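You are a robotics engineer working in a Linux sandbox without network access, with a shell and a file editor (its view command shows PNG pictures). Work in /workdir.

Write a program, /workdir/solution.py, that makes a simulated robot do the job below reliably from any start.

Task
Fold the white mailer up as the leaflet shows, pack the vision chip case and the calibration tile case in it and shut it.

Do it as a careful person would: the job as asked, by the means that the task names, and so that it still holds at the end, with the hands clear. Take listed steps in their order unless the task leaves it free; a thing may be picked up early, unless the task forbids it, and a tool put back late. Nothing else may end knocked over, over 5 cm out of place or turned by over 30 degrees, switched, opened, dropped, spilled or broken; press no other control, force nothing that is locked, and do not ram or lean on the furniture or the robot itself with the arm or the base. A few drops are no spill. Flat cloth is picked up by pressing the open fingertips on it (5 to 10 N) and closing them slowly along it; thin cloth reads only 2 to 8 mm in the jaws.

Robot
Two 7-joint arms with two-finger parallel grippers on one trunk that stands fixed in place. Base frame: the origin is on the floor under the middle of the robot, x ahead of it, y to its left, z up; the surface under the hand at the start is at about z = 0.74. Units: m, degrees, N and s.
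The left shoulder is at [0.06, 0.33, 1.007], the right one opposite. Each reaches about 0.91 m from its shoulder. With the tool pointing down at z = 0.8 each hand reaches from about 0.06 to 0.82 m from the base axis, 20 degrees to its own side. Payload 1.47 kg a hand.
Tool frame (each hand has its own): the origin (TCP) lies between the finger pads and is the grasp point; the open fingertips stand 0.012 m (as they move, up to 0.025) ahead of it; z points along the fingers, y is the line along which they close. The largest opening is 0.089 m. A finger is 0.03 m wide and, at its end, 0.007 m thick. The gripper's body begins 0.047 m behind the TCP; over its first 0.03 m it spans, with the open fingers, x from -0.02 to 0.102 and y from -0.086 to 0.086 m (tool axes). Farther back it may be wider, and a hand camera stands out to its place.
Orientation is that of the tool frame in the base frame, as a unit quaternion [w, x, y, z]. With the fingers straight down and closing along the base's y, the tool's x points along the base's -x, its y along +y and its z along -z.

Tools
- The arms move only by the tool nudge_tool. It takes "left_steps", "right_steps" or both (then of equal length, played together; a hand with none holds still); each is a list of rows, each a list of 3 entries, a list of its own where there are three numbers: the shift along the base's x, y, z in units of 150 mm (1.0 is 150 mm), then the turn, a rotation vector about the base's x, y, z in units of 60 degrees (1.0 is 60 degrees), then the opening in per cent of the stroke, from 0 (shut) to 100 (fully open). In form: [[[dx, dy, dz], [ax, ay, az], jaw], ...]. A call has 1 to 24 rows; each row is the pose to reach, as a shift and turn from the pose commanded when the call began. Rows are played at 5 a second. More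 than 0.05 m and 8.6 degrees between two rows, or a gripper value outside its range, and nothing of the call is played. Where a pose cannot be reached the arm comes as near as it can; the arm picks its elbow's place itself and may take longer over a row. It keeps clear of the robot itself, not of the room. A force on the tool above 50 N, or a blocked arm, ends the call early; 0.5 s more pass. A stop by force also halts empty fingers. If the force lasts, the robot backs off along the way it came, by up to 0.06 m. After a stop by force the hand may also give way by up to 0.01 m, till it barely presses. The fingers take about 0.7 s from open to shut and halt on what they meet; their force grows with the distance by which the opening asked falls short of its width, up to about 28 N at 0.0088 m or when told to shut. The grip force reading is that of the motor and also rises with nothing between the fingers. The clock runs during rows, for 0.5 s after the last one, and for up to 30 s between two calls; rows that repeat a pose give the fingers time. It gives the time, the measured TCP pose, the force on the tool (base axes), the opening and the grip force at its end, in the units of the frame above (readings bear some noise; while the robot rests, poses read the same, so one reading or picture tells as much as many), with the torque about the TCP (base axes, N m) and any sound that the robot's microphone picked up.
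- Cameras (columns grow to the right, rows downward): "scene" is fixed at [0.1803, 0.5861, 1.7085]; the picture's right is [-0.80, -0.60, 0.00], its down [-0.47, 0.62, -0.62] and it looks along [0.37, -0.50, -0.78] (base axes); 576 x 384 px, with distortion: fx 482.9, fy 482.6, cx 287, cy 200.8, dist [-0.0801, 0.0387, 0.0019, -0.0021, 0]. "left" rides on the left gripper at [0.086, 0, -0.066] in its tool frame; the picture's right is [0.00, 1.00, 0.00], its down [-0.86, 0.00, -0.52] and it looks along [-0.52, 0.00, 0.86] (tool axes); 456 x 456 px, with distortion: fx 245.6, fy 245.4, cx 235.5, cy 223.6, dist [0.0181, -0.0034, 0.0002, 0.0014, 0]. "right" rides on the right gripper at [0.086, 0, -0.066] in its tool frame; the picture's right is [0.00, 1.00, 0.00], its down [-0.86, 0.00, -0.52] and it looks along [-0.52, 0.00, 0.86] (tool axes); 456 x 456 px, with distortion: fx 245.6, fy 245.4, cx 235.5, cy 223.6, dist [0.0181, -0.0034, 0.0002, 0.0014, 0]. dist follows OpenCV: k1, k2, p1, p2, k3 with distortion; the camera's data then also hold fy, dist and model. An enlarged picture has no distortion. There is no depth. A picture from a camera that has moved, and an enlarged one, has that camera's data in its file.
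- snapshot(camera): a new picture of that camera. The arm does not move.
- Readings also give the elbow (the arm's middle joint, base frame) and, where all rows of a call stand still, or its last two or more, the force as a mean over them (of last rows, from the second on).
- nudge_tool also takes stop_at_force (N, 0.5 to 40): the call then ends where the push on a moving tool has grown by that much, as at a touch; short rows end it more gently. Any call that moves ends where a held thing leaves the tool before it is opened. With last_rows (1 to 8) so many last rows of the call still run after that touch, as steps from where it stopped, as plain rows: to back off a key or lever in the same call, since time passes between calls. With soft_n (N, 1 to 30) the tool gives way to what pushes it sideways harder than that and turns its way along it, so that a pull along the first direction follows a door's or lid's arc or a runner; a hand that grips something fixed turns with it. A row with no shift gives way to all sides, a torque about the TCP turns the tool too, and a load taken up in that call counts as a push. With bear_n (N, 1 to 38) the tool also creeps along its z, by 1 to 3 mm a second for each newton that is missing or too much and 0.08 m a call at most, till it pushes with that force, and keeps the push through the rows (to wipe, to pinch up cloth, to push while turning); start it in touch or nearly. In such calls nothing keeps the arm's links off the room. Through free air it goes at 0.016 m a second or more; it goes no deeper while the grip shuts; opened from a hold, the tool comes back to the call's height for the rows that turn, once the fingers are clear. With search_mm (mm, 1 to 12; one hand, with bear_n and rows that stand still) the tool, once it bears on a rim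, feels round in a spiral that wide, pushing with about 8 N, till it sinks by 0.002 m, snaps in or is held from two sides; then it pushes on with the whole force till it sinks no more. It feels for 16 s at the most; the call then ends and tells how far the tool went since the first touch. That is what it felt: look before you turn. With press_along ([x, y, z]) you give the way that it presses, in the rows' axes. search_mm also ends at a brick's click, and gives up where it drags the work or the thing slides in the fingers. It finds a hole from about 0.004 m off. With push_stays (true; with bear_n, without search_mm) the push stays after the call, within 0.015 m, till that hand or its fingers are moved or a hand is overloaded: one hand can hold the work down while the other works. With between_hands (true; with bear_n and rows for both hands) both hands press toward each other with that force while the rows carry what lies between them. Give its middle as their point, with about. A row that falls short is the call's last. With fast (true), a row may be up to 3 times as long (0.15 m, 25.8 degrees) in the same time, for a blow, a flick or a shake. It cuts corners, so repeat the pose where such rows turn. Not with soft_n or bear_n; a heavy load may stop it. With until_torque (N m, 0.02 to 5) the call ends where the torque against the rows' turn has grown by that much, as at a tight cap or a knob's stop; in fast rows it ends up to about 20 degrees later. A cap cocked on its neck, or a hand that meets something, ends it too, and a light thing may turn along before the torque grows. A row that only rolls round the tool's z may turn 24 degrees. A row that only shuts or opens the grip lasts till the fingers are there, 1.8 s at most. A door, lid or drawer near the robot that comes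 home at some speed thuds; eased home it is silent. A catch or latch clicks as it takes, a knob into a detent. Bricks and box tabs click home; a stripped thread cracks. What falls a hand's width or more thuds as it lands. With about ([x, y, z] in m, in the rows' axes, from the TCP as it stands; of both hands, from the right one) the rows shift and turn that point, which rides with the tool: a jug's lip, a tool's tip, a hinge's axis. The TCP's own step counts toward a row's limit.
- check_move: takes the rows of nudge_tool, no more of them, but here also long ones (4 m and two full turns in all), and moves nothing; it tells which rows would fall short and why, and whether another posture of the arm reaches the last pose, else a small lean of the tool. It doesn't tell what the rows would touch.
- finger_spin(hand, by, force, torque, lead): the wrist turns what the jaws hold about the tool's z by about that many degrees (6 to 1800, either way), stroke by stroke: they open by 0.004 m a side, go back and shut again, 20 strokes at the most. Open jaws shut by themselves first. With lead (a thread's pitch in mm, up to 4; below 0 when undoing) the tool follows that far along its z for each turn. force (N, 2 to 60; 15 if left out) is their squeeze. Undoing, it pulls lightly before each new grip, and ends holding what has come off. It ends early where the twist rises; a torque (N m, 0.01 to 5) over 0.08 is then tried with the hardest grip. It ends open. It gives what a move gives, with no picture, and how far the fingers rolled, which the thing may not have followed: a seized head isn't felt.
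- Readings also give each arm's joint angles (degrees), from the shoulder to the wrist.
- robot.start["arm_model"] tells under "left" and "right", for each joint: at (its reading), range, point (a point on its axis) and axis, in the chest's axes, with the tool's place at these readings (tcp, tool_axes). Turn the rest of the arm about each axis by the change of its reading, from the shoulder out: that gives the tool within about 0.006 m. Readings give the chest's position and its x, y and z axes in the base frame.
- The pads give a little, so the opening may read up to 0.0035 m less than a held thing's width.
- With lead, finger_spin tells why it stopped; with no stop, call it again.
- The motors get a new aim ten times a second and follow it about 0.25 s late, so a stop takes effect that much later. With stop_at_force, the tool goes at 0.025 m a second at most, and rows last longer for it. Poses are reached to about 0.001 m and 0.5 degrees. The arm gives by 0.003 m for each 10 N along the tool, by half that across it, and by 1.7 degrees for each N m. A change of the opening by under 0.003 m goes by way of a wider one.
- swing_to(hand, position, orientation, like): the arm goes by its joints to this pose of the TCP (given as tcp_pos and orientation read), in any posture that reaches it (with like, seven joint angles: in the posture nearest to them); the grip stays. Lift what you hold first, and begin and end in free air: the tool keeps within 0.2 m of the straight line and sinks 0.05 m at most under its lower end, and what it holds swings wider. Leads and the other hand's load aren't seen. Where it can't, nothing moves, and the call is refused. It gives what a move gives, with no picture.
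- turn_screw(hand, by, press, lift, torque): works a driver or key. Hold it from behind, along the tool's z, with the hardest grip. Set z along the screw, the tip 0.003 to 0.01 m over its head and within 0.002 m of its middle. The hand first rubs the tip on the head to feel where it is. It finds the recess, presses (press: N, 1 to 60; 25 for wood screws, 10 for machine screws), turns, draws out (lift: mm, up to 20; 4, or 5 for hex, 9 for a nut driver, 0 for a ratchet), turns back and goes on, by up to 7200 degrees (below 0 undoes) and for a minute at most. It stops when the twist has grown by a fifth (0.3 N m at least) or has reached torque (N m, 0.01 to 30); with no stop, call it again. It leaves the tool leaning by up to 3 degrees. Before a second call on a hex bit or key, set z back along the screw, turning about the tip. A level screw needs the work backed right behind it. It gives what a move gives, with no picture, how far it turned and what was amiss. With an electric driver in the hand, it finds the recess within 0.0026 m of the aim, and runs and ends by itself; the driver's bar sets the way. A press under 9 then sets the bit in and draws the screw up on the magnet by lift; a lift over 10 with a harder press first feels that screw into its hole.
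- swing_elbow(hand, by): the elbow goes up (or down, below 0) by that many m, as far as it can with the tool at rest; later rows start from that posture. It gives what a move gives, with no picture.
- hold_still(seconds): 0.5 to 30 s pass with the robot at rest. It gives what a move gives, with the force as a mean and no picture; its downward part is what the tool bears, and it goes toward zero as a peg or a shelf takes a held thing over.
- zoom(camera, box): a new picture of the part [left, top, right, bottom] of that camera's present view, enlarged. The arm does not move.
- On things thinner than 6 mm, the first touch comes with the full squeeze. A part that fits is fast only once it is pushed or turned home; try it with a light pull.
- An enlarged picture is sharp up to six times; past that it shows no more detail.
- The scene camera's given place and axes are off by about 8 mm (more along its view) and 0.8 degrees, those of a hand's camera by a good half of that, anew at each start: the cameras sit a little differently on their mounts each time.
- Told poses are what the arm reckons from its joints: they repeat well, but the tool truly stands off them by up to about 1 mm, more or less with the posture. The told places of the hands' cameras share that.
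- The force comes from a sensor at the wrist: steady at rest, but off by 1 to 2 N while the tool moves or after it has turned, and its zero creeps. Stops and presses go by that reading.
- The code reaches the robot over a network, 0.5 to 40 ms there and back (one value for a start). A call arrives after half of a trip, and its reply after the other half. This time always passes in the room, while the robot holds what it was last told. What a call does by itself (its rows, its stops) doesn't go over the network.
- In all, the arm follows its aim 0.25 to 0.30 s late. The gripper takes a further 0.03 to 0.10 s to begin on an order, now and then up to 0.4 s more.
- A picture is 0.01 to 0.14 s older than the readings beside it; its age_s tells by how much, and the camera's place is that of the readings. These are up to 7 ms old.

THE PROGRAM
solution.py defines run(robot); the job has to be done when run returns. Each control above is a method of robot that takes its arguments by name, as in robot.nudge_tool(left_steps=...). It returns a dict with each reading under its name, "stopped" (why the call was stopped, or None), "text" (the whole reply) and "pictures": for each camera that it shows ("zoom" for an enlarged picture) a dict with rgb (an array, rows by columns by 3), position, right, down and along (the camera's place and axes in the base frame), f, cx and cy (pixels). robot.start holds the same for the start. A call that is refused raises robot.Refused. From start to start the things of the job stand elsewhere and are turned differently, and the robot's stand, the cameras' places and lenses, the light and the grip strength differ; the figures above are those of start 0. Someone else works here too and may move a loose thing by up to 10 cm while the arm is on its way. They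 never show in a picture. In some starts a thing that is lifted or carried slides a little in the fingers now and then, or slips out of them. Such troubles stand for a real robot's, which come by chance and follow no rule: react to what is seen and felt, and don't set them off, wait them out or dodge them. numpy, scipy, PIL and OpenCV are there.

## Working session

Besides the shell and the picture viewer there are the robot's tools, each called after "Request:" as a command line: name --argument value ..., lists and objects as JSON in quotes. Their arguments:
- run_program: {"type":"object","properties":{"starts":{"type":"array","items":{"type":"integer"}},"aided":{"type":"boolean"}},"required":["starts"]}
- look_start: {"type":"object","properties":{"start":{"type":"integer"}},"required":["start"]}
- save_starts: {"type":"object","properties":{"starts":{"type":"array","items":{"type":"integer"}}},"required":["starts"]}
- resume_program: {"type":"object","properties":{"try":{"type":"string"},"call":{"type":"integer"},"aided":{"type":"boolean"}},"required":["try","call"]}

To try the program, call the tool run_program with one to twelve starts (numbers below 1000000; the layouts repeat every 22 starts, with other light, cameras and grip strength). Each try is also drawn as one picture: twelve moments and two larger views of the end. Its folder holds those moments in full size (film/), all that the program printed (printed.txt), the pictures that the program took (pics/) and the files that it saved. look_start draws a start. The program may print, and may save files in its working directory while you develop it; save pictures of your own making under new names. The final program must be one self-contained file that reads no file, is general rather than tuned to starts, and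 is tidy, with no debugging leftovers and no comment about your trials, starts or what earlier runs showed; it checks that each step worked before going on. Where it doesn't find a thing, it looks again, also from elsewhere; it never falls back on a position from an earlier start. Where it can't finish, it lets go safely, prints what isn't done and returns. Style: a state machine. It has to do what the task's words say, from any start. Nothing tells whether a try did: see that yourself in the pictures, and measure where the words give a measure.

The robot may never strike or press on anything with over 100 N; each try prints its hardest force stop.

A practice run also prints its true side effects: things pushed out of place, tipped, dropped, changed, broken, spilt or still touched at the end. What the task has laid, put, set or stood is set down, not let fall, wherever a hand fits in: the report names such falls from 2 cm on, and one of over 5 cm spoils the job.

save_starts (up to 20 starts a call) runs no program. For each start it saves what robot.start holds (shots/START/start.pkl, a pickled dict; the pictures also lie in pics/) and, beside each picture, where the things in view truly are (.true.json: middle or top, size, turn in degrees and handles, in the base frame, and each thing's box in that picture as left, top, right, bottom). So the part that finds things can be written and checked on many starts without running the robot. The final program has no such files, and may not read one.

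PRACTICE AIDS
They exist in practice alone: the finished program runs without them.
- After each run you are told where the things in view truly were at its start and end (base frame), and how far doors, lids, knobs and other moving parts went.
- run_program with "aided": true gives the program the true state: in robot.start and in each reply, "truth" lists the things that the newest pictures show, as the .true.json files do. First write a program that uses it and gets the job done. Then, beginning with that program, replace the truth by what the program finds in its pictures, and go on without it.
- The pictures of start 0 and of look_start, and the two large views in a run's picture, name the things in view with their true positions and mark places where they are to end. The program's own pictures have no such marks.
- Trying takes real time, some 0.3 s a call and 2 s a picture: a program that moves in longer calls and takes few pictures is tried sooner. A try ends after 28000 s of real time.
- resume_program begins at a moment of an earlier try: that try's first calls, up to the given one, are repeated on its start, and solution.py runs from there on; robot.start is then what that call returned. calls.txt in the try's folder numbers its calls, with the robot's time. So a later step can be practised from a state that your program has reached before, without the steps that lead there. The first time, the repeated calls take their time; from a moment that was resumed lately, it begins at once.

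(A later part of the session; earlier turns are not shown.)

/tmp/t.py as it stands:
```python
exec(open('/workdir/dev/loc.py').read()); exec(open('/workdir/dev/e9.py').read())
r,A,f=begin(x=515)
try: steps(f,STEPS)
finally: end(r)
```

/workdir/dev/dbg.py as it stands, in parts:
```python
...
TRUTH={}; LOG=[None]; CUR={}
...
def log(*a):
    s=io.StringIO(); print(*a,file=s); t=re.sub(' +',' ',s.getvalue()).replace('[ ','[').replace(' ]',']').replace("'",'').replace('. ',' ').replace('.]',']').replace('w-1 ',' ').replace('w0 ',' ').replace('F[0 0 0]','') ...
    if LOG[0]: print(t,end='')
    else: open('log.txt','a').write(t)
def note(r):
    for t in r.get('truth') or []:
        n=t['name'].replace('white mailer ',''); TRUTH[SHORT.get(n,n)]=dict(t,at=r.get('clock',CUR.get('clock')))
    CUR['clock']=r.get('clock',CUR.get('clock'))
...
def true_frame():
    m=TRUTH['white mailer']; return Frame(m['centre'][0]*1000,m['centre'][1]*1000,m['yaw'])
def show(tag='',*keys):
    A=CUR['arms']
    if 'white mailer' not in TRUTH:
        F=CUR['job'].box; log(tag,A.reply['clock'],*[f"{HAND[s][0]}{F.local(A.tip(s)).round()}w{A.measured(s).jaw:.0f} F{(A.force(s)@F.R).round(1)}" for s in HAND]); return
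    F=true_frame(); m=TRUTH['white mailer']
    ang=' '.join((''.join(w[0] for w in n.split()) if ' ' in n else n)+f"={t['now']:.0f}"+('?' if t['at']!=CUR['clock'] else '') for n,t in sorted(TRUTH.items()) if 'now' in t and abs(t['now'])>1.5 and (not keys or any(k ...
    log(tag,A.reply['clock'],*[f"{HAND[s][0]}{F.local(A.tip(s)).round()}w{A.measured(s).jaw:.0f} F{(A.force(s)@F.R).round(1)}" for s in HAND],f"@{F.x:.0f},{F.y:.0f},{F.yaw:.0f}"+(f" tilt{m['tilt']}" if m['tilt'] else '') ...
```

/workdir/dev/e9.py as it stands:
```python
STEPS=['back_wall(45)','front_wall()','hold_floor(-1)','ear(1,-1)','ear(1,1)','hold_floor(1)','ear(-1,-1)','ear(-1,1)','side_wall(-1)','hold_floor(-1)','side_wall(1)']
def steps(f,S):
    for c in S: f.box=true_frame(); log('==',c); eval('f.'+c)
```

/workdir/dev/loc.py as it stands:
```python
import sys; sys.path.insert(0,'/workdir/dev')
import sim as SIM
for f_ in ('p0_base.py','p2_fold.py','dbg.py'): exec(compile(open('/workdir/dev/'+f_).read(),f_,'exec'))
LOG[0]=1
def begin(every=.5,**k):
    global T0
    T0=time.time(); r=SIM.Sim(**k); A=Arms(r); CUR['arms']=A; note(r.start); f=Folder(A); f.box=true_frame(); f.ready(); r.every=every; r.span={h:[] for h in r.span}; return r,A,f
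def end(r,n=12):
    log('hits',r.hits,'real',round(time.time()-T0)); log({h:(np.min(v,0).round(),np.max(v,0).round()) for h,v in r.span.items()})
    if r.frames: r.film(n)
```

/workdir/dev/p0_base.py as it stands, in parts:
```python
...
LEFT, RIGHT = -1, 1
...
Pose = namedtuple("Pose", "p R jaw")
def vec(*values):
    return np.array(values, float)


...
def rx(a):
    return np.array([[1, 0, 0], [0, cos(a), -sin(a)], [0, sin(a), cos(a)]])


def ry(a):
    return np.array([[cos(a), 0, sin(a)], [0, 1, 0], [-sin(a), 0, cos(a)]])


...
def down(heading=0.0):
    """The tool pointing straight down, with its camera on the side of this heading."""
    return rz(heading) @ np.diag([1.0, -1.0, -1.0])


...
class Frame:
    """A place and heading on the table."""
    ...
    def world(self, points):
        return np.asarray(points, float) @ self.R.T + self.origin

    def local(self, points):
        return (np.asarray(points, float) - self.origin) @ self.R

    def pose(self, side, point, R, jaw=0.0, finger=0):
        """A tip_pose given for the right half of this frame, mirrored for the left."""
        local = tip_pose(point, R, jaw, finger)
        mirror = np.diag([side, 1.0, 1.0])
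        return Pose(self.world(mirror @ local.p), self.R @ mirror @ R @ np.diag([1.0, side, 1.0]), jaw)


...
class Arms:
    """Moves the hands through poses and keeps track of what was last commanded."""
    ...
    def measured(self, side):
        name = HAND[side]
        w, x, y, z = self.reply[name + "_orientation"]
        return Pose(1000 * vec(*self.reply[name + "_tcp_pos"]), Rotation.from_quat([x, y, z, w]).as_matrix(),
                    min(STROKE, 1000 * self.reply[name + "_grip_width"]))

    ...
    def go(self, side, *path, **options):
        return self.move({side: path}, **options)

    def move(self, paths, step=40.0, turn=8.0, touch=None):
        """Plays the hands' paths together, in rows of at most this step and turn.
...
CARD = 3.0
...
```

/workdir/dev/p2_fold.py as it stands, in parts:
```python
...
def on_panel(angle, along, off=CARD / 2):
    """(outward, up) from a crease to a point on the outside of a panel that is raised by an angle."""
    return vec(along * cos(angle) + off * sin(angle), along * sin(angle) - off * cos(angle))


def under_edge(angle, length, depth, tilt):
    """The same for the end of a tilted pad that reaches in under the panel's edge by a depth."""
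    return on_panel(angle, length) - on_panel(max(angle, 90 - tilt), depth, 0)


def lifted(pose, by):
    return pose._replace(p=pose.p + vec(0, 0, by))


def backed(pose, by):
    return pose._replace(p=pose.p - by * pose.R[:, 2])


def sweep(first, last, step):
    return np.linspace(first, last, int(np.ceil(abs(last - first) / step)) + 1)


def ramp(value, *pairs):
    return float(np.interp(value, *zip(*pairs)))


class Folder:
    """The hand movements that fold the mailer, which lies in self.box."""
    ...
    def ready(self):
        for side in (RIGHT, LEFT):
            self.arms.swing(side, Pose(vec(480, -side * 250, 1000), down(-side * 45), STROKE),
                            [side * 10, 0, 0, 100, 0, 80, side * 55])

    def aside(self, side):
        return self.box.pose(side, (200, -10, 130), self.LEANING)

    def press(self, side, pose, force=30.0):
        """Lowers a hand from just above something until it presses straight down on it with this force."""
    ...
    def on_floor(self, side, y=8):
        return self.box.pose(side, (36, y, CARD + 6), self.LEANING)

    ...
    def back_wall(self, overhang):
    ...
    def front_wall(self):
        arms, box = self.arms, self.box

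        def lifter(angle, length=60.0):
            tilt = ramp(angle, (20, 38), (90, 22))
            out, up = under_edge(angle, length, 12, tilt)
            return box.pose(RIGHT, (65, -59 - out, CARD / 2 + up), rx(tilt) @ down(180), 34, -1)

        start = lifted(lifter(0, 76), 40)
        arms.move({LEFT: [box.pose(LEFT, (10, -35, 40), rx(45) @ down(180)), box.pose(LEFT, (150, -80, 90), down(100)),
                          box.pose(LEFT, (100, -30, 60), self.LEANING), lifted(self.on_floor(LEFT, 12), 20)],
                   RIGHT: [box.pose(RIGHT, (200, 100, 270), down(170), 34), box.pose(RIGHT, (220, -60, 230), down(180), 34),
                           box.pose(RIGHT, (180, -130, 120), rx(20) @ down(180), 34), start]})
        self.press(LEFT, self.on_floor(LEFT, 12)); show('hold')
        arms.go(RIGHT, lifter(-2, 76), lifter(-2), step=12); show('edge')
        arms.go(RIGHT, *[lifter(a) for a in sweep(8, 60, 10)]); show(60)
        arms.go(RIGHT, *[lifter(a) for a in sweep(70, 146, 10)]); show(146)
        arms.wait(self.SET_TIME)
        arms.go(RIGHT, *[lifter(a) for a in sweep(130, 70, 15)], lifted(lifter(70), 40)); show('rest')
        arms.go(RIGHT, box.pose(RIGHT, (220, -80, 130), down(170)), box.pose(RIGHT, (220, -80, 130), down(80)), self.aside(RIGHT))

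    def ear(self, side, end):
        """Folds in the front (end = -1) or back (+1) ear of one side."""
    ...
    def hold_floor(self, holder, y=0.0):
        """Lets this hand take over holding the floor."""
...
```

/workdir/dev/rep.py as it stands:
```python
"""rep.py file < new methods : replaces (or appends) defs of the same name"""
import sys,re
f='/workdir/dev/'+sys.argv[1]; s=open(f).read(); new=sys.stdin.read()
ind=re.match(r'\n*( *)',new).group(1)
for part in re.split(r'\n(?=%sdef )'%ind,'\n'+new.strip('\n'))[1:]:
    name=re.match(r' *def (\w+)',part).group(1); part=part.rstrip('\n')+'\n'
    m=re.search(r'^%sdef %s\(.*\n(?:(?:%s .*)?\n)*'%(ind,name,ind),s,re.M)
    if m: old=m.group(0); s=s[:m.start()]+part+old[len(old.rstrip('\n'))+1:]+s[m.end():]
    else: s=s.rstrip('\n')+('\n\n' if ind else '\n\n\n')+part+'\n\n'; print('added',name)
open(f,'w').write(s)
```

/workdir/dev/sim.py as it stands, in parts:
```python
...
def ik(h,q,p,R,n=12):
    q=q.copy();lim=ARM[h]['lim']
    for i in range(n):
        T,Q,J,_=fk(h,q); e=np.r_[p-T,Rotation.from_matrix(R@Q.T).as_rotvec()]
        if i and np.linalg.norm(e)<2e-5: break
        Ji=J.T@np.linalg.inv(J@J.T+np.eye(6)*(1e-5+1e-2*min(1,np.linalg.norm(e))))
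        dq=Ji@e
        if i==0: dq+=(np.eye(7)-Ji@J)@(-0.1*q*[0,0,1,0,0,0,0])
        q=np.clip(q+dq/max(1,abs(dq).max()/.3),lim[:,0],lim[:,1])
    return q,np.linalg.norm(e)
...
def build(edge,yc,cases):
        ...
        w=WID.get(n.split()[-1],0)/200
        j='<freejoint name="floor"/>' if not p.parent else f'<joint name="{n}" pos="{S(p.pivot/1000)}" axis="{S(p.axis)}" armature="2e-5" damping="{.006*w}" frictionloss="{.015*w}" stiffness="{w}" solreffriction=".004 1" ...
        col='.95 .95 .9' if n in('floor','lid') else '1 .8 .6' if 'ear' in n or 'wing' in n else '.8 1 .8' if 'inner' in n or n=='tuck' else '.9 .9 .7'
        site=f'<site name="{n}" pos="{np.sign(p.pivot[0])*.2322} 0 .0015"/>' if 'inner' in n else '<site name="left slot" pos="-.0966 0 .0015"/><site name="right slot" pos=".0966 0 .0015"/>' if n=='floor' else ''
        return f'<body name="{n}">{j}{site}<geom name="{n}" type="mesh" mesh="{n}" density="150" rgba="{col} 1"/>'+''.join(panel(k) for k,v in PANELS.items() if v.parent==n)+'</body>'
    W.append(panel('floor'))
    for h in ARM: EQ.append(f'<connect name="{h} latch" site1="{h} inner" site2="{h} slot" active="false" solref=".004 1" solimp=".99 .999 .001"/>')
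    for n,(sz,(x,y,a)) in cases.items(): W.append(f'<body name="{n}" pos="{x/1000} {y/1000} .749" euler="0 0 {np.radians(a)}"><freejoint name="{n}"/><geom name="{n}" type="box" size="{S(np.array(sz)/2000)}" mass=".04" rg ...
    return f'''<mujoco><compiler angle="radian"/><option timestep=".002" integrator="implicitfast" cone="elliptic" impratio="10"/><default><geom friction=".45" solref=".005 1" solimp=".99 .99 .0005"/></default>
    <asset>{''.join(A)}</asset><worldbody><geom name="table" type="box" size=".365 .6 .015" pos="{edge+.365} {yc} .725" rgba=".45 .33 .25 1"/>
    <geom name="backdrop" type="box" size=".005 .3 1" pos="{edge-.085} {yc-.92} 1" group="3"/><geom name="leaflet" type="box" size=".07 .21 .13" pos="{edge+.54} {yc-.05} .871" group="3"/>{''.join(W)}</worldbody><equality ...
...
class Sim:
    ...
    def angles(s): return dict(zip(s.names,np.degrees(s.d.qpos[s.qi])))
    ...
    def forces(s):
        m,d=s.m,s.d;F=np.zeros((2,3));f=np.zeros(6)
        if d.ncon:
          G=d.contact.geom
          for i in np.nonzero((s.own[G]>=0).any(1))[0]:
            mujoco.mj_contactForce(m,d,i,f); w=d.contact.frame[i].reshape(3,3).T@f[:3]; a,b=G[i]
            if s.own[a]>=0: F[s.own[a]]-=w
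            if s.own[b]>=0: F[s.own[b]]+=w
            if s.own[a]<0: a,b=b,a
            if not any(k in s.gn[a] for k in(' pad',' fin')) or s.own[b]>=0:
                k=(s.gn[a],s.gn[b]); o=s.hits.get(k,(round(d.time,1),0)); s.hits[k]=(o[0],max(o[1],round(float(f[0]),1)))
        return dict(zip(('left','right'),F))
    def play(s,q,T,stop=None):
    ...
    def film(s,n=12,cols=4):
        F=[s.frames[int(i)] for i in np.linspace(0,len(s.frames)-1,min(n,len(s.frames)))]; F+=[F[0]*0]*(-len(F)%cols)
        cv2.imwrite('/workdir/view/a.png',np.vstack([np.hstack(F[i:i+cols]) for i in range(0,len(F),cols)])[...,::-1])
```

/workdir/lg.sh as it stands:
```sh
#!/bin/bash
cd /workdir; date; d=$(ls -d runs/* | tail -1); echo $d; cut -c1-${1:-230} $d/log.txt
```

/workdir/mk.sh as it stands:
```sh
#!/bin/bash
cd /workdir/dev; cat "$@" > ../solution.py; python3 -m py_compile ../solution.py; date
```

```bash
cd /workdir; sed -i "s/        return dict(zip(('left','right'),F))/        s.F=.7*getattr(s,'F',F)+.3*F; return dict(zip(('left','right'),s.F))/" dev/sim.py; python3 /tmp/t.py 2>&1 | cut -c1-620 | tail -n +14
```

```text
hold 51.7 l[-32 17 10] F[-2 -3.9 28.6] r[66 -115 41]w34  @517,-0,-89 back=76
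edge 53.4 l[-32 17 10] F[-0.8 -2.3 26.2] r[66 -99 -1]w34  @517,-0,-89 back=76
60 55.3 l[-32 17 10] F[0.5 0.5 24.6] r[65 -74 49]w34 F[-0.1 -3.3 -1.1] @518,-0,-89 back=76 front=55
146 57.6 l[-32 16 10] F[0.2 0.2 24.6] r[64 -7 38]w34 F[2.1 -5.4 8.1] @519,-0,-88 back=75 front=142 lfe=-6 rfe=-6
rest 65.5 l[-32 14 10] F[-1.4 -1.3 26.6] r[63 -69 94]w34  @521,0,-87 back=75 front=86
== hold_floor(-1)
hold 77.8 l[-35 1 9] F[-2.1 -3.4 23.1] r[199 -25 130]  @524,-1,-87 back=74 front=81
== ear(1,-1)
ear45 80.6 l[-35 1 10] F[-2.2 -1.4 22] r[141 -49 22] F[5.2 -4.6 3.3] @526,0,-86 back=74 front=98 rfe=25 ro=-2
ear90 81.7 l[-35 1 9] F[-2.6 -1.1 21.5] r[115 -31 23] F[2 -0.4 1] @527,1,-85 back=74 front=91 rfe=86
ear 83.2 l[-35 1 9] F[-2.5 -1.1 21.5] r[73 -39 24] F[1.3 0.7 0.9] @527,1,-85 back=74 front=78 rfe=155
rest 87.9 l[-34 1 9] F[-2.6 -1.7 22.1] r[171 -27 77]  @526,1,-86 back=74 front=76 rfe=91
== ear(1,1)
ear45 90.7 l[-34 1 9] F[-2.5 -1.7 22.1] r[140 45 24] F[0.8 0.9 0.8] @526,1,-86 back=94 front=77 rbe=34 rfe=90
ear90 91.8 l[-34 1 9] F[-2.4 -1.6 21.9] r[115 26 24] F[1.8 0.3 1.3] @526,1,-86 back=92 front=77 rbe=87 rfe=90
ear 93.3 l[-34 1 9] F[-2.2 -1.4 21.9] r[73 35 23] F[1.4 -0.5 0.8] @526,1,-86 back=76 front=78 rbe=151 rfe=90
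rest 98.0 l[-34 1 9] F[-2 -1.1 21.3] r[170 20 77]  @526,2,-86 back=74 front=78 rbe=88 rfe=78
== hold_floor(1)
hold 107.8 l[-198 -12 130]  r[36 1 9] F[1.2 -3 22.3] @528,4,-85 back=74 front=80 rbe=87 rfe=80
== ear(-1,-1)
ear45 110.6 l[-139 -44 23] F[-0.5 -1.4 0.6] r[36 2 9] F[0.9 -2.3 21.3] @528,4,-86 back=74 front=92 lfe=37 rbe=86 rfe=80
ear90 111.7 l[-114 -25 22] F[-1.4 -0.9 0.3] r[36 2 9] F[0.7 -2.2 21.8] @528,3,-86 back=74 front=91 lfe=89 rbe=86 rfe=81
ear 113.2 l[-72 -33 23] F[-1.1 0.7 0.1] r[36 2 9] F[0.9 -0.8 13.7] @528,3,-86 back=74 front=81 lfe=151 rbe=86 rfe=81
rest 117.9 l[-171 -19 77]  r[36 2 9] F[1.1 -2.1 21.7] @527,3,-85 back=74 front=78 lfe=88 rbe=85 rfe=82
== ear(-1,1)
ear45 120.7 l[-139 44 24] F[-0.6 1.2 0.8] r[36 2 9] F[1.2 -2.2 21.7] @527,3,-85 back=92 front=79 lbe=36 lfe=88 rbe=85 rfe=82
ear90 121.8 l[-115 26 24] F[-1.5 0.1 1.1] r[36 2 9] F[1 -2 22] @527,3,-85 back=91 front=79 lbe=88 lfe=88 rbe=85 rfe=82
ear 123.3 l[-72 35 23] F[-1.3 -0.5 0.8] r[36 2 9] F[1.1 -2.1 21.9] @527,3,-85 back=76 front=79 lbe=150 lfe=89 rbe=85 rfe=82
rest 128.0 l[-171 19 77]  r[36 3 9] F[1.5 -2.1 21.9] @527,2,-86 back=74 front=80 lbe=88 lfe=76 rbe=84 rfe=82
== side_wall(-1)
edge 133.6 l[-189 2 3]w81 F[-5 -1.4 4.8] r[35 3 9] F[1.4 -2 21.8] @527,2,-85 back=74 front=80 lbe=87 lfe=77 rbe=84 rfe=83
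up 135.3 l[-182 2 58]w81 F[-3.6 0.2 0.3] r[35 3 9] F[1.6 -2.1 21.8] @527,2,-85 back=74 front=80 lbe=87 lfe=78 li=8 lo=12 lt=9 rbe=84 rfe=83
again 136.8 l[-199 1 14]w81 F[-1.4 -5 7.3] r[35 3 9] F[1.6 -1.9 22] @527,2,-85 back=74 front=80 lbe=86 lfe=78 rbe=84 rfe=83
2 137.5 l[-190 3 14]w81 F[-5.4 -3.5 7.7] r[35 3 9] F[1.6 -2.1 21.8] @527,2,-85 back=74 front=80 lbe=86 lfe=78 rbe=84 rfe=83
30 139.0 l[-175 3 67]w81 F[-4.8 0.2 1.4] r[35 3 9] F[1.7 -2.1 21.9] @527,1,-85 back=74 front=80 lbe=86 lfe=78 li=13 lo=10 lt=20 rbe=84 rfe=83
60 140.7 l[-140 1 100]w46  r[35 4 9] F[1.7 -2.1 21.8] @526,1,-85 back=74 front=80 lbe=86 lfe=78 li=4 lt=15 rbe=84 rfe=83
90 142.4 l[-94 1 113]w24  r[35 4 9] F[1.7 -2.1 21.9] @526,1,-85 back=74 front=80 lbe=86 lfe=79 li=5 lt=15 rbe=84 rfe=83
flat 144.8 l[-43 1 71]w24  r[35 4 9] F[1.7 -2.2 21.7] @526,1,-85 back=74 front=80 lbe=85 lfe=79 li=5 lt=15 rbe=84 rfe=83
over 145.9 l[-53 2 70]w3  r[35 4 9] F[1.7 -2.2 21.8] @526,1,-85 back=74 front=80 lbe=85 lfe=79 li=5 lt=15 rbe=83 rfe=84
open 148.0 l[-85 2 74]w66  r[35 4 9] F[1.8 -2.5 22] @526,1,-85 back=74 front=80 lbe=85 lfe=79 li=5 lt=15 rbe=83 rfe=84
140 149.7 l[-85 13 43]w40 F[-0.8 8.6 7.2] r[35 4 9] F[2 -3.5 23] @525,1,-85 back=74 front=92 lbe=88 lfe=86 li=5 lt=15 rbe=83 rfe=84
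180 151.2 l[-95 17 36]w9 F[1.7 9.2 13.3] r[35 5 9] F[1.8 -3.5 22.8] @524,1,-84 back=74 front=92 lbe=92 lfe=90 li=5 lt=15 rbe=83 rfe=84
squeeze 151.9 l[-100 17 35]w3 F[-4.9 4.1 19.1] r[35 5 10] F[1.9 -3.7 23.2] @524,1,-84 back=75 front=92 lbe=90 lfe=88 li=5 lt=15 rbe=83 rfe=84
rest 153.6 l[-101 -26 84]w30  r[35 5 9] F[0.4 -0.8 12.9] @524,1,-84 back=75 front=74 lbe=88 lfe=76 li=5 lt=15 rbe=83 rfe=84
== hold_floor(-1)
hold 166.5 l[-36 1 9] F[-2.4 -3.5 23.3] r[197 -13 130]  @526,-2,-84 back=74 front=79 lbe=86 lfe=78 li=5 lt=15 rbe=83 rfe=84
== side_wall(1)
edge 171.7 l[-36 2 9] F[-1.4 -2 19.7] r[189 1 3]w81 F[3.7 -0.8 2.9] @526,-1,-84 back=74 front=80 lbe=85 lfe=79 li=5 lt=15 rbe=83 rfe=84
up 173.4 l[-36 2 9] F[-2 -2.7 22.5] r[180 0 59]w80  @526,-1,-84 back=74 front=80 lbe=85 lfe=79 li=5 lt=15 rbe=83 rfe=84
again 174.9 l[-36 2 9] F[-1.7 -2.2 21] r[200 1 14]w80 F[0.7 -4.8 6.3] @526,-1,-84 back=74 front=80 lbe=85 lfe=79 li=5 lt=15 rbe=83 rfe=84
2 175.6 l[-36 2 9] F[-1.6 -2.2 22.4] r[191 2 14]w81 F[3.8 -2.3 5] @526,-1,-84 back=74 front=80 lbe=85 lfe=79 li=5 lt=15 rbe=83 rfe=84
30 177.1 l[-36 2 9] F[-2 -2.4 22.3] r[176 2 68]w81 F[5.2 -0.3 1.5] @526,-1,-84 back=74 front=80 lbe=85 lfe=80 li=5 lt=15 rbe=83 rfe=84 ri=13 ro=10 rt=19
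60 178.8 l[-35 2 9] F[-1.9 -2.3 22.2] r[141 1 100]w46  @526,-1,-84 back=74 front=80 lbe=84 lfe=80 li=5 lt=15 rbe=83 rfe=84 ri=4 rt=12
90 180.5 l[-35 2 9] F[-1.8 -2.1 22.1] r[94 1 113]w24  @526,-1,-84 back=74 front=80 lbe=84 lfe=80 li=5 lt=15 rbe=83 rfe=84 ri=4 rt=12
flat 182.8 l[-35 2 9] F[-1.7 -2 22] r[43 1 71]w24  @526,-0,-84 back=74 front=80 lbe=84 lfe=80 li=5 lt=15 rbe=83 rfe=84 ri=5 rt=12
over 183.9 l[-35 2 9] F[-1.6 -1.8 21.3] r[53 1 70]w3  @526,-0,-84 back=74 front=80 lbe=84 lfe=80 li=5 lt=15 rbe=83 rfe=84 ri=5 rt=12
open 186.0 l[-35 3 9] F[-1.7 -1.9 21.9] r[85 1 74]w66  @525,-0,-84 back=74 front=80 lbe=84 lfe=80 li=5 lt=15 rbe=83 rfe=84 ri=5 rt=12
140 187.7 l[-35 3 9] F[-1.7 -1.9 22.3] r[86 1 34]w39  @525,-0,-84 back=74 front=80 lbe=84 lfe=80 li=5 lt=15 rbe=83 rfe=87 ri=5 rt=12
180 189.2 l[-35 2 10] F[0.9 2.5 17.5] r[101 -7 21]w10 F[0.5 -4.6 2.7] @529,0,-82 back=89 front=80 lbe=84 lfe=80 li=5 lt=15 rbe=82 rfe=91 ri=5 rt=12
squeeze 189.9 l[-35 2 10] F[0.9 2.5 18] r[102 -7 21]w2 F[-1.8 -1.8 -0.3] @529,0,-82 back=88 front=80 lbe=84 lfe=81 li=5 lt=15 rbe=84 rfe=88 ri=5 rt=12
rest 191.6 l[-35 2 9] F[0.3 1.9 19.3] r[100 -38 84]w30  @529,1,-82 back=79 front=80 lbe=84 lfe=81 li=5 lt=15 rbe=84 rfe=88 ri=5 rt=12
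hits {(left palm, tuck): (29.1, 2.8)} real 29
{left: (([0., 1., -25., 109., -109., -3., -14]), ([59., 33., 20., 146., 113., 60., 94])), right: (([-101., -49., -43., 75., -49., -20., -73]), ([77., 57., 137., 156., 95., 74., 86]))}
```

```bash
cd /workdir; python3 dev/rep.py p2_fold.py <<'E'
    def start_side_wall(self, side):
        """Lifts a side wall by its front edge, which overhangs the table, until it stays off the table."""
        arms, box = self.arms, self.box

        def lifter(angle, y=-56.0):
            out, up = on_panel(angle, 48, ramp(angle, (0, 17), (60, 18)))
            return box.pose(side, (103.2 + out, y - 7, up), rx(48) @ down(90))

        arms.go(side, self.aside(side), lifted(lifter(0, -75), 90), lifter(-4, -75), lifter(-4)); show('under')
        arms.go(side, *[lifter(a) for a in sweep(5, 65, 10)]); show('up')
        arms.go(side, *[lifter(a) for a in sweep(50, 15, 15)], lifter(15, -85)); show('rest')

    def side_wall(self, side):
        arms, box = self.arms, self.box

        def lifter(angle, length=125.0):
            tilt = ramp(angle, (40, 42), (90, 15))
            out, up = under_edge(angle, length, 17, tilt)
            R = ry(tilt) @ rx(ramp(angle, (15, 5), (65, 27))) @ down(90)
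            return box.pose(side, (103.2 + out, 0, CARD / 2 + up), R, ramp(angle, (30, 80), (70, 24)), 1)

        def roll(angle, along):
            """The point on the inner wall's outside when it is rolled over by this angle."""
            up, inward = on_panel(min(90, 0.6 * angle), 6.6, 0) + on_panel(angle, along)
            return vec(103.2 - inward, 0, 62.7 + up)

        def roller(angle, along, tilt, jaw, finger):
            return box.pose(side, roll(angle, along) + vec(0, 0, 6), ry(tilt) @ rx(27) @ down(90), jaw, finger)

        arms.go(side, box.pose(side, (260, -90, 60), ry(30) @ rx(20) @ down(90), 80), lifted(lifter(12, 160), 5), lifter(12))
        for first, last in ((20, 50), (57, 90)):
            arms.go(side, *[lifter(b) for b in sweep(first, last, 8)]); show(last)
        arms.go(side, *[roller(a, 44, 15, 24, 1) for a in sweep(10, 45, 12)]); show(45)
        arms.go(side, *[roller(a, 44, ramp(a, (45, 15), (95, 5)), 24, 1) for a in sweep(55, 95, 12)]); show('flat')
        arms.go(side, roller(95, 44, 5, 3, 1), roller(95, 44, 0, 3, 1), roller(95, 47, -8, 3, -1)); show('over')
        arms.go(side, *[roller(95, 47, -8, jaw, -1) for jaw in sweep(10, 66, 8)]); show('open')
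        for first,last in ((105,140),(150,180)):
            arms.go(side, *[roller(a, 47, ramp(a, (95, -8), (130, 0)), 104.7 - roll(a, 47)[0] + ramp(a, (105, 10), (135, 0)), -1)
                        for a in sweep(first, last, 8)]); show(last)
        arms.go(side, arms.aim[side]._replace(jaw=0)); show('squeeze')
        arms.go(side, arms.aim[side]._replace(jaw=30))
        arms.go(side, backed(arms.aim[side], 70)); show('rest')
        arms.go(side, self.aside(side))
E
cat > /tmp/t2.py <<'E'
exec(open('/workdir/dev/loc.py').read()); exec(open('/workdir/dev/e9.py').read())
r,A,f=begin(x=478,sets={'front':79,'back':75,'front ear':83,'back ear':85})
try: steps(f,['hold_floor(-1)']); r.frames=[]; r.view=(15,25,.45); steps(f,['start_side_wall(1)','side_wall(1)'])
finally: end(r)
E
python3 /tmp/t2.py 2>&1 | cut -c1-620 | sed 's/l[bf]e=[0-9]* //g'
```

```text
added start_side_wall
== hold_floor(-1)
hold 13.6 l[-36 1 9] F[-1.6 -3.7 23.8] r[198 -13 130]  @481,-2,-90 back=74 front=79 rbe=85 rfe=83
== start_side_wall(1)
under 18.1 l[-35 1 9] F[-2.9 -5 24.7] r[151 -62 -20]  @480,-1,-90 back=75 front=79 rbe=85 rfe=83
up 20.0 l[-35 1 9] F[0.1 -0.5 19.9] r[138 -69 36]  @483,-1,-88 back=75 front=79 rbe=85 rfe=83 ro=7
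rest 21.5 l[-35 1 9] F[-0.7 -1.4 19.7] r[152 -98 -4]  @482,-1,-88 back=75 front=79 rbe=85 rfe=83 ro=7
== side_wall(1)
 ! 24.4 [right hand out of reach 0.007 [-102 -79 99 163 -54 -95 95]]
50 25.9 l[-26 0 9] F[-9 -8.6 30.1] r[167 1 99]w52 F[2.9 -0.8 2.1] @482,11,-89 back=75 front=79 rbe=85 rfe=83 ri=28 ro=16 rt=29
90 27.6 l[-26 1 9] F[-7.1 -6.7 28] r[105 0 113]w24  @482,10,-89 back=75 front=79 rbe=85 rfe=83 ri=9 ro=7 rt=12
45 28.9 l[-25 1 9] F[-5.7 -5.4 25.1] r[70 1 110]w24  @482,10,-89 back=75 front=79 rbe=85 rfe=83 ri=9 ro=8 rt=13
flat 30.4 l[-25 1 9] F[-2.6 -2.2 13.7] r[53 1 71]w24  @482,10,-89 back=75 front=79 rbe=85 rfe=83 ri=10 ro=8 rt=13
over 31.5 l[-25 1 9] F[-4.1 -3.8 22.3] r[64 1 70]w3  @482,10,-89 back=75 front=79 rbe=85 rfe=83 ri=10 ro=8 rt=13
open 33.6 l[-25 1 9] F[-4.1 -4.1 24.4] r[95 2 74]w66  @481,11,-89 back=75 front=79 rbe=85 rfe=83 ri=10 ro=8 rt=13
140 35.3 l[-25 2 9] F[-3.8 -3.9 24.1] r[97 2 34]w39  @481,11,-89 back=75 front=79 rbe=85 rfe=83 ri=10 ro=8 rt=13
180 36.8 l[-24 2 9] F[-4.4 -4.6 30.9] r[112 3 22]w10 F[-0.1 0 0] @481,11,-89 back=75 front=79 rbe=80 rfe=77 ri=10 ro=8 rt=13
squeeze 37.5 l[-24 2 9] F[-2.5 -3 20.5] r[108 3 23]w5 F[-6.8 2.9 2] @481,11,-89 back=75 front=78 rbe=80 rfe=80 ri=10 ro=8 rt=13
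 ! 39.2 [right hand out of reach 0.002 [-89 -113 70 127 -68 -95 152]]
rest 39.2 l[-24 2 9] F[-3 -3.4 23.6] r[112 -29 84]w30  @480,11,-89 back=75 front=78 rbe=81 rfe=79 ri=10 ro=8 rt=13
 ! 42.3 [right hand out of reach 0.068 [-103 -84 78 118 -90 -95 175]]
hits {} real 6
{left: (([13., 8., 14., 128., 35., 22., 75]), ([17., 24., 16., 129., 48., 35., 90])), right: (([-138., -116., -2., 110., -98., -95., 73]), ([8., -4., 117., 168., 34., 49., 175]))}
```

```bash
cd /workdir; python3 - <<'E'
s=open('/workdir/dev/sim.py').read()
s=s.replace("if i==0: dq+=(np.eye(7)-Ji@J)@(-0.1*q*[0,0,1,0,0,0,0])","if i<3: dq+=(np.eye(7)-Ji@J)@(-q*[0,0,.02,0,.04,0,0]+[0,0,0,0,0,.5*max(0,.7-q[5]),-.3*(q[6]-np.clip(q[6],-2.5,2.5))])").replace("if i and np","if i>2 and np").replace('impratio="10"','impratio="10" noslip_iterations="3"')
open('/workdir/dev/sim.py','w').write(s)
E
sed -i 's/(103.2 + out, y - 7, up)/(103.2 + out, y - 2, up)/; s/ramp(angle, (0, 17), (60, 18))/ramp(angle, (0, 21), (60, 20))/' dev/p2_fold.py; sed -i 's/x=478/x=475/' /tmp/t2.py;  python3 /tmp/t2.py 2>&1 | cut -c1-620 | sed 's/l[bf]e=[0-9]* //g'
```

```text
== hold_floor(-1)
hold 15.7 l[-36 -0 9] F[-2.5 -3.8 24.9] r[199 -12 130]  @477,-2,-90 back=76 front=79 rbe=85 rfe=83
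== start_side_wall(1)
under 20.7 l[-36 0 9] F[-3.9 -5.5 26.7] r[150 -57 -24]  @477,-1,-90 back=76 front=79 rbe=85 rfe=83
up 22.6 l[-36 -1 9] F[-0.1 0.7 20.1] r[139 -69 35]  @481,-1,-87 back=76 front=79 rbe=85 rfe=83 ro=10
rest 24.1 l[-36 -1 9] F[-2.1 -1.7 22.9] r[151 -98 -8]  @481,-1,-87 back=76 front=79 rbe=85 rfe=83 ro=11
== side_wall(1)
 ! 27.7 [right hand out of reach 0.002 [-175 -24 153 138 -106 -50 96]]
 ! 29.2 [right hand out of reach 0.008 [-175 -38 163 115 -110 -58 116]]
50 29.2 l[-36 -1 9] F[-5.4 -6.1 28.2] r[155 3 98]w52 F[1.6 -0.4 0.1] @479,-1,-88 back=76 front=79 rbe=85 rfe=83 ri=5 ro=45 rt=5
90 31.6 l[-36 -0 9] F[-5.7 -7.1 28.9] r[94 6 113]w24 F[1.1 -0.6 0.9] @478,-1,-89 back=75 front=79 rbe=89 rfe=89 ri=3 ro=88 rt=4
45 33.0 l[-36 -0 9] F[-4.3 -5.9 24.4] r[59 6 110]w24 F[1.7 -1 2.2] @478,-1,-89 back=75 front=78 rbe=98 rfe=101 ri=11 ro=92 rt=30
flat 34.5 l[-36 -0 9] F[-4.4 -6 27.2] r[41 6 72]w24 F[0.1 -1.1 3.5] @478,-1,-90 back=75 front=79 rbe=100 rfe=96 ri=29 ro=91 rt=65
 ! 35.6 [right hand out of reach 0.012 [-84 -58 101 107 -125 -44 175]]
over 35.6 l[-36 -0 9] F[-4 -5.5 26.6] r[51 6 71]w3 F[-0.7 -0.7 2.6] @478,-1,-90 back=75 front=79 rbe=92 rfe=89 ri=30 ro=87 rt=68
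 ! 37.7 [right hand out of reach 0.009 [-84 -57 101 107 -126 -44 175]]
open 37.7 l[-36 -0 9] F[-3.8 -5.3 26.5] r[82 7 75]w66 F[-1.1 -1.5 2.8] @478,-1,-90 back=75 front=79 rbe=89 rfe=89 ri=32 ro=84 rt=67
140 39.4 l[-36 -0 9] F[-5.5 -7.4 30.7] r[85 9 36]w40 F[0.8 0.8 5] @478,-1,-90 back=76 front=79 rbe=95 rfe=94 ri=85 ro=91 rt=55
180 40.9 l[-36 -0 9] F[-3.1 -4.8 25.1] r[100 10 23]w11 F[4.6 -1 6.5] @477,-1,-90 back=77 front=79 rbe=91 rfe=90 ri=120 ro=90 rt=58
squeeze 41.6 l[-35 2 9] F[-0.1 -3.8 23.3] r[101 10 23]w8 F[-5.9 4.8 -2.3] @476,-2,-88 back=79 front=80 rbe=90 rfe=90 ri=125 ro=90 rt=55
rest 43.3 l[-35 2 9] F[-1.5 -4.7 25.2] r[100 -23 84]w30 F[-0 -0.2 0.3] @475,-2,-89 back=78 front=80 rbe=88 rfe=89 ri=69 ro=56 rt=38
 ! 46.4 [right hand out of reach 0.004 [-87 -38 100 122 -127 -40 175]]
hits {} real 7
{left: (([11., 8., 4., 129., 35., 23., 71]), ([26., 23., 17., 130., 54., 35., 91])), right: (([-175., -66., -4., 107., -143., -95., 73]), ([10., -4., 168., 171., 33., 49., 175]))}
```

```bash
cd /workdir; cat > /tmp/d.py <<'E'
exec(open('/workdir/dev/loc.py').read()); exec(open('/workdir/dev/e9.py').read())
r,A,f=begin(x=475,sets={'front':79,'back':75,'front ear':83,'back ear':85})
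steps(f,['hold_floor(-1)']); r.frames=[]; r.view=(70,10,.35); r.every=.2
sh=r.shot
def shot():
    if not 20.7<r.d.time<22.3: return
    sh(); d=r.d; w=np.zeros(6); o=[]
    for i in range(d.ncon):
        a,b=d.contact.geom[i]
        if 1 in (r.own[a],r.own[b]): mujoco.mj_contactForce(r.m,d,i,w); o.append((r.gn[a],r.gn[b],w[:3].round(1),f.box.local(d.contact.pos[i]*1000).round()))
    log(round(r.angles()['right outer']),o[:2])
r.shot=shot
steps(f,['start_side_wall(1)']); r.film(4)
E
python3 /tmp/d.py
```

```text
== hold_floor(-1)
hold 15.7 l[-36 -0 9] F[-2.5 -3.8 24.9] r[199 -12 130]  @477,-2,-90 back=76 front=79 lbe=85 lfe=83 rbe=85 rfe=83
== start_side_wall(1)
under 20.7 l[-36 0 9] F[-3.9 -5.5 26.7] r[150 -57 -24]  @477,-1,-90 back=76 front=79 lbe=85 lfe=83 rbe=85 rfe=83Traceback (most recent call last):
  File "/tmp/d.py", line 13, in <module>
    steps(f,['start_side_wall(1)']); r.film(4)
    ~~~~~^^^^^^^^^^^^^^^^^^^^^^^^^^
  File "<string>", line 3, in steps
  File "<string>", line 1, in <module>
  File "p2_fold.py", line 256, in start_side_wall
  File "p0_base.py", line 139, in go
  File "p0_base.py", line 151, in move
  File "/workdir/dev/sim.py", line 149, in nudge_tool
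    if s.play(q,T,lambda F:any(np.linalg.norm(F[h]-F0[h])>(stop_at_force or 999) or np.linalg.norm(F[h])>50 for h in rows)):
       ~~~~~~^^^^^^^^^^^^^^^^^^^^^^^^^^^^^^^^^^^^^^^^^^^^^^^^^^^^^^^^^^^^^^^^^^^^^^^^^^^^^^^^^^^^^^^^^^^^^^^^^^^^^^^^^^^^^^
  File "/workdir/dev/sim.py", line 121, in play
    if s.every and s.d.time>=s.next: s.next=s.d.time+s.every; s.shot()
                                                              ~~~~~~^^
  File "/tmp/d.py", line 10, in shot
    if 1 in (r.own[a],r.own[b]): mujoco.mj_contactForce(r.m,d,i,w); o.append((r.gn[a],r.gn[b],w[:3].round(1),f.box.local(d.contact.pos[i]*1000).round()))
                                 ^^^^^^
NameError: name 'mujoco' is not defined
```

```bash
cd /workdir; sed -i 's/^import sim as SIM/import sim as SIM, mujoco/' dev/loc.py; python3 /tmp/d.py | tail -n +5
```

```text
3 [(right fin-1, right outer, ([1.5, -0.9, 0.1]), ([145., -61., 3]))]
11 []
19 [(right fin-1, right outer, ([4.2, -1.9, 1.7]), ([147., -56., 14]))]
25 [(right pad-1, right outer, ([3.8, -2.7, 1.7]), ([151., -52., 22]))]
23 []
10 []
10 []
up 22.6 l[-36 -1 9] F[-0.1 0.7 20.1] r[139 -69 35]  @481,-1,-87 back=76 front=79 lbe=85 lfe=83 rbe=85 rfe=83 ro=10
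rest 24.1 l[-36 -1 9] F[-2.1 -1.7 22.9] r[151 -98 -8]  @481,-1,-87 back=76 front=79 lbe=85 lfe=83 rbe=85 rfe=83 ro=11
```

```bash
cd /workdir; sed -i 's/(103.2 + out, y - 2, up), rx(48)/(103.2 + out, y + 2, up), rx(60)/; s/ramp(angle, (0, 21), (60, 20))/ramp(angle, (0, 20), (60, 17))/; s/sweep(70, 146, 10)\]); show(146)/sweep(70, 143, 10)]); show(143)/' dev/p2_fold.py
python3 - <<'E'
s=open('/workdir/dev/p2_fold.py').read()
s=s.replace("""        arms.go(RIGHT, box.pose(RIGHT, (220, -80, 130), down(170)), box.pose(RIGHT, (220, -80, 130), down(80)), self.aside(RIGHT))\n""","")
open('/workdir/dev/p2_fold.py','w').write(s)
E
python3 dev/rep.py p2_fold.py <<'E'
    def draw_to(self, goal):
        """Draws the mailer to a new place by its front wall, and holds its floor down there."""
        arms = self.arms

        def pinch(box, jaw):
            return box.pose(RIGHT, (65, -64, 38), rx(8) @ down(180), jaw)

        arms.go(LEFT, lifted(arms.measured(LEFT), 12)._replace(jaw=0.0))
        arms.go(RIGHT, backed(pinch(self.box, 44), 40), pinch(self.box, 44), pinch(self.box, 0)); show('pinch')
        arms.move({LEFT: [lifted(self.on_floor(LEFT, 0), 12), self.carried(lifted(self.on_floor(LEFT, 0), 12), goal)],
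                   RIGHT: [pinch(self.box, 0), pinch(goal, 0)]}, step=8); show('drawn')
        self.box = goal
        arms.go(RIGHT, pinch(goal, 30), backed(pinch(goal, 30), 50))
        arms.go(RIGHT, goal.pose(RIGHT, (220, -80, 130), down(170)), goal.pose(RIGHT, (220, -80, 130), down(80)),
                self.aside(RIGHT)); show('free')

    def carried(self, pose, goal):
        return Pose(goal.world(self.box.local(pose.p)), goal.R @ self.box.R.T @ pose.R, pose.jaw)
E
cat > dev/e9.py <<'E'
EDGE=445
def drag(f,x):
    A=f.arms
    for i in range(5):
        f.box=true_frame(); d=x-f.box.x
        if abs(d)<3: break
        if i==0: p=f.box.pose(RIGHT,(0,45,3),down(90)); A.go(RIGHT,lifted(p,30)); f.press(RIGHT,p,20)
        A.go(RIGHT,A.aim[RIGHT]._replace(p=A.aim[RIGHT].p+(1.3*d+np.sign(d)*(5 if i==0 else 0),0,0)),step=4); show('drag')
    A.go(RIGHT,lifted(A.measured(RIGHT),20)._replace(jaw=0),lifted(A.measured(RIGHT),80)._replace(jaw=0))
STEPS=['drag(f,EDGE+75)','f.back_wall(45)','f.front_wall()','f.draw_to(Frame(EDGE+33,f.box.y/2,-90))','f.hold_floor(-1)','f.ear(1,-1)','f.ear(1,1)','f.hold_floor(1)','f.ear(-1,-1)','f.ear(-1,1)','f.start_side_wall(-1)','f.side_wall(-1)','f.hold_floor(-1)','f.start_side_wall(1)','f.side_wall(1)']
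def steps(f,S):
    for c in S:
        f.box=true_frame(); log('==',c); eval(c)
        if 'back_wall' in c and TRUTH['back']['now']<60: return
        if 'front_wall' in c and TRUTH['front']['now']<60: return
def run(robot):
    A=Arms(robot); CUR['arms']=A; note(robot.start); f=Folder(A); f.ready()
    try: steps(f,STEPS)
    except Trouble as e: log(e)
E
sed -i 's/x=515/x=520,edge=445/' /tmp/t.py; python3 /tmp/t.py 2>&1 | cut -c1-420 | grep -v '^\(ear\|[0-9]\|hold\|under\|over\|open\|edge\)'
```

```text
added draw_to
added carried
== drag(f,EDGE+75)
== f.back_wall(45)
seesaw 13.2 l[-30 -104 -2] F[-0.6 -0.7 2.2] r[66 260 35]w80  @519,-0,-90 tilt10 front=-3
rest 40.4 l[-9 -33 6] F[-0.6 -2.4 26.6] r[51 95 252]w67  @522,-2,-89 back=80
== f.front_wall()
rest 67.9 l[-32 15 10] F[-0 -0.1 25.2] r[64 -68 94]w34  @527,-2,-89 back=76 front=84
== f.draw_to(Frame(EDGE+33,f.box.y/2,-90))
pinch 70.1 l[-31 15 22]  r[66 -63 38]w-0 F[1.2 -5.2 -0.9] @526,-1,-89 tilt1 back=74 front=81
drawn 72.4 l[-35 2 21]  r[66 -62 38] F[2.1 -9.5 -1.2] @476,0,-90 tilt4 back=73 front=77
free 80.1 l[-35 2 21]  r[201 -8 130]  @476,0,-90 back=74 front=78
== f.hold_floor(-1)
== f.ear(1,-1)
rest 97.4 l[-36 0 9] F[-4.4 -6.2 25.6] r[171 -15 77]  @477,-1,-91 back=78 front=76 rfe=87
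== f.ear(1,1)
rest 107.5 l[-36 0 9] F[-4.3 -5.9 25.7] r[170 19 77]  @477,-1,-91 back=74 front=75 rbe=89 rfe=75
== f.hold_floor(1)
== f.ear(-1,-1)
rest 127.4 l[-170 -17 77]  r[36 1 9] F[3.7 -5 24.5] @479,2,-90 back=78 front=76 lfe=88 rbe=89 rfe=75
== f.ear(-1,1)
rest 137.5 l[-170 19 77]  r[36 1 9] F[2.7 -3.4 20.5] @479,1,-90 back=74 front=76 lbe=89 lfe=75 rbe=89 rfe=75
== f.start_side_wall(-1)
up 144.9 l[-136 -66 36]  r[36 0 9] F[-0.2 1.8 17.6] @484,1,-93 back=76 front=76 lbe=88 lfe=77 lo=18 rbe=89 rfe=75
rest 146.4 l[-150 -95 -6]  r[36 0 9] F[1 0.4 19.6] @483,1,-93 back=77 front=76 lbe=88 lfe=77 lo=20 rbe=89 rfe=75
== f.side_wall(-1)
 ! 150.5 [left hand out of reach 0.115 [-13 3 41 165 -155 38 175]]
 ! 154.8 [left hand out of reach 0.017 [56 12 -36 122 -148 -21 175]]
flat 157.6 l[-41 5 72]w24 F[0 -1.2 3.1] r[37 1 9] F[3.9 -4.5 24.4] @480,1,-91 back=78 front=76 lbe=96 lfe=98 li=27 lo=90 lt=67 rbe=89 rfe=75
 ! 158.8 [left hand out of reach 0.013 [95 57 -78 106 -126 -44 175]]
 ! 160.9 [left hand out of reach 0.010 [95 56 -78 107 -127 -43 175]]
 ! 161.9 [force over 50 N]
hits {(right palm, right wing): (13.9, 1.8), (left palm, tuck): (31.6, 3.6), (right palm, right front ear): (105.0, 6.1), (left palm, left front ear): (134.8, 1.2)} real 36
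{left: (([-51., -9., -78., 104., -154., -44., 36]), ([95., 57., 53., 164., 113., 69., 175])), right: (([-104., -43., -10., 74., -33., -17., -81]), ([33., 58., 138., 157., 117., 81., 89]))}
Traceback (most recent call last):
  File "/tmp/t.py", line 3, in <module>
    try: steps(f,STEPS)
         ~~~~~^^^^^^^^^
  File "<string>", line 13, in steps
  File "<string>", line 1, in <module>
  File "p2_fold.py", line 158, in side_wall
  File "p0_base.py", line 139, in go
  File "p0_base.py", line 160, in move
Trouble: a move was stopped: force over 50 N
```

```bash
cd /workdir; ./mk.sh p0_base.py p2_fold.py dbg.py e9.py
```

```text
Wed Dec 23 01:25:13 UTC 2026
```

Request:
run_program --starts '[8]' --aided true

```text
start 8: the program ran to its end; ended at 60 s after 31 calls; force stops 0; side effects: loan box is still touched; picture: runs/014_start8/film.png
truly, at the start (base frame, m): white mailer middle [0.57, 0.041, 0.741], turned -92.0 degrees; vision chip case middle [0.654, 0.415, 0.749], turned 53.0 degrees; white mailer inside top [0.574, 0.041, 0.743], turned -92.0 degrees; calibration tile case middle [0.701, -0.238, 0.749], turned 135.0 degrees; white mailer left front ear middle [0.487, 0.17, 0.741], turned to -0.0 degrees (shut 90.0, open 0.0); white mailer left inner wall middle [0.578, 0.242, 0.741], turned to 0.0 degrees (shut 90.0, open 0.0); white mailer left wall top middle [0.576, 0.209, 0.741], turned to 0.0 degrees (shut 90.0, open 0.0); white mailer left outer wall middle [0.575, 0.175, 0.741], turned to -0.0 degrees (shut 90.0, open 0.0); white mailer right front ear middle [0.478, -0.082, 0.741], turned to -0.0 degrees (shut 90.0, open 0.0); white mailer right inner wall middle [0.563, -0.16, 0.741], turned to 0.0 degrees (shut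 90.0, open 0.0); white mailer right wall top middle [0.565, -0.127, 0.741], turned to 0.0 degrees (shut 90.0, open 0.0); white mailer right outer wall middle [0.566, -0.093, 0.741], turned to -0.0 degrees (shut 90.0, open 0.0); white mailer front wall middle [0.481, 0.044, 0.741], turned to -0.0 degrees (shut 90.0, open 0.0); white mailer left back ear middle [0.663, 0.164, 0.741], turned to 0.0 degrees (shut 90.0, open 0.0); white mailer right back ear middle [0.654, -0.088, 0.741], turned to 0.0 degrees (shut 90.0, open 0.0); white mailer back wall middle [0.66, 0.038, 0.741], turned to -0.0 degrees (shut 90.0, open 0.0)
truly, at the end (base frame, m): white mailer middle [0.518, 0.05, 0.741], turned -89.0 degrees; vision chip case middle [0.654, 0.415, 0.749], turned 53.0 degrees; white mailer inside top [0.522, 0.05, 0.743], turned -89.0 degrees; calibration tile case middle [0.701, -0.238, 0.749], turned 135.0 degrees; white mailer front wall middle [0.429, 0.049, 0.741], turned to -1.5 degrees (shut 90.0, open 0.0); white mailer left front ear middle [0.429, 0.175, 0.741], turned to 0.0 degrees (shut 90.0, open 0.0); white mailer left outer wall middle [0.517, 0.184, 0.742], turned to 0.0 degrees (shut 90.0, open 0.0); white mailer right front ear middle [0.432, -0.077, 0.741], turned to 0.0 degrees (shut 90.0, open 0.0); white mailer back wall middle [0.608, 0.051, 0.742], turned to -0.0 degrees (shut 90.0, open 0.0); white mailer right outer wall middle [0.52, -0.084, 0.742], turned to 0.0 degrees (shut 90.0, open 0.0); white mailer left wall top middle [0.516, 0.218, 0.742], turned to -0.0 degrees (shut 90.0, open 0.0); white mailer right wall top middle [0.52, -0.118, 0.742], turned to -0.0 degrees (shut 90.0, open 0.0); white mailer left back ear middle [0.605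, 0.177, 0.742], turned to 0.2 degrees (shut 90.0, open 0.0); white mailer right back ear middle [0.608, -0.075, 0.742], turned to 0.0 degrees (shut 90.0, open 0.0); white mailer left inner wall middle [0.516, 0.251, 0.742], turned to -0.0 degrees (shut 90.0, open 0.0); white mailer right inner wall middle [0.521, -0.151, 0.742], turned to -0.0 degrees (shut 90.0, open 0.0)
truly, parts that move: white mailer left front ear turns from 90 (shut) to 0 (open) degrees: -0 at the start, -0 to -0 on the way, 0 at the end; white mailer left inner wall turns from 90 (shut) to 0 (open) degrees: 0 at the start, 0 to 0 on the way, -0 at the end; white mailer left wall top turns from 90 (shut) to 0 (open) degrees: 0 at the start, 0 to 0 on the way, -0 at the end; white mailer left outer wall turns from 90 (shut) to 0 (open) degrees: -0 at the start, -0 to -0 on the way, 0 at the end; white mailer right front ear turns from 90 (shut) to 0 (open) degrees: -0 at the start, -0 to -0 on the way, 0 at the end; white mailer right inner wall turns from 90 (shut) to 0 (open) degrees: 0 at the start, 0 to 0 on the way, -0 at the end; white mailer right wall top turns from 90 (shut) to 0 (open) degrees: 0 at the start, 0 to 0 on the way, -0 at the end; white mailer right outer wall turns from 90 (shut) to 0 (open) degrees: -0 at the start, -0 to 0.1 on the way, 0 at the end
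```

```bash
cd /workdir; ./lg.sh 230 | head -75
```

```text
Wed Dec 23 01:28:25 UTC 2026
runs/014_start8
== drag(f,EDGE+75)
drag 21.3 l[-204 -63 248]w89 F[0 1.5 2.2] r[5 17 3] F[3.2 5.9 17.9] @536,44,-92 
drag 23.1 l[-203 -51 248]w89 F[-0 1.3 2.1] r[6 9 3] F[3.4 6.5 18.4] @524,45,-92 
drag 24.1 l[-202 -47 248]w89 F[-0 1.3 2.2] r[7 8 3] F[3.5 6.4 18.9] @520,46,-92 
== f.back_wall(45)
seesaw 32.5 l[-30 -105 -3] F[-0.9 1.5 2.7] r[65 261 35]w80 F[1.8 -0.9 0] @517,45,-92 tilt7 front=-3
under 33.7 l[-29 -105 -3] F[-0.5 1.6 2.8] r[44 261 35]w80 F[2 -0.8 -0.2] @517,46,-92 tilt7 front=-3
hold 39.2 l[-7 -34 6] F[-2 1.2 28.4] r[61 257 35]w80 F[1.9 -0.9 0.2] @518,50,-89 
16 40.2 l[-7 -34 6] F[-1.9 1.3 28.1] r[62 253 68]w80 F[1.8 -0.8 0.3] @518,50,-89 
30 41.5 l[-7 -34 6] F[-2.1 0.9 28.7] r[59 228 113]w80 F[1.3 -1.1 0] @518,50,-89 
50 43.4 l[-7 -34 6] F[-2 1.2 28.4] r[58 166 158]w74 F[1.9 -0.7 0.3] @518,50,-89 
70 45.4 l[-7 -34 6] F[-1.8 1.2 28.3] r[62 94 182]w67 F[1.7 -0.7 0.2] @518,50,-89 
90 46.9 l[-7 -34 6] F[-1.9 1 28.4] r[62 29 180]w60 F[1.6 -0.6 0] @518,50,-89 
115 49.2 l[-7 -34 6] F[-1.7 1.3 28.3] r[61 -39 150]w60 F[1.7 -0.7 0] @518,50,-89 
138 50.8 l[-7 -34 6] F[-1.8 0.8 28.8] r[59 -91 111]w60 F[1.8 -0.6 -0.2] @518,50,-89 
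rest 60.2 l[-7 -34 6] F[-1.6 1.3 28.1] r[61 95 254]w67 F[1.7 -0.9 0] @518,50,-89 
```

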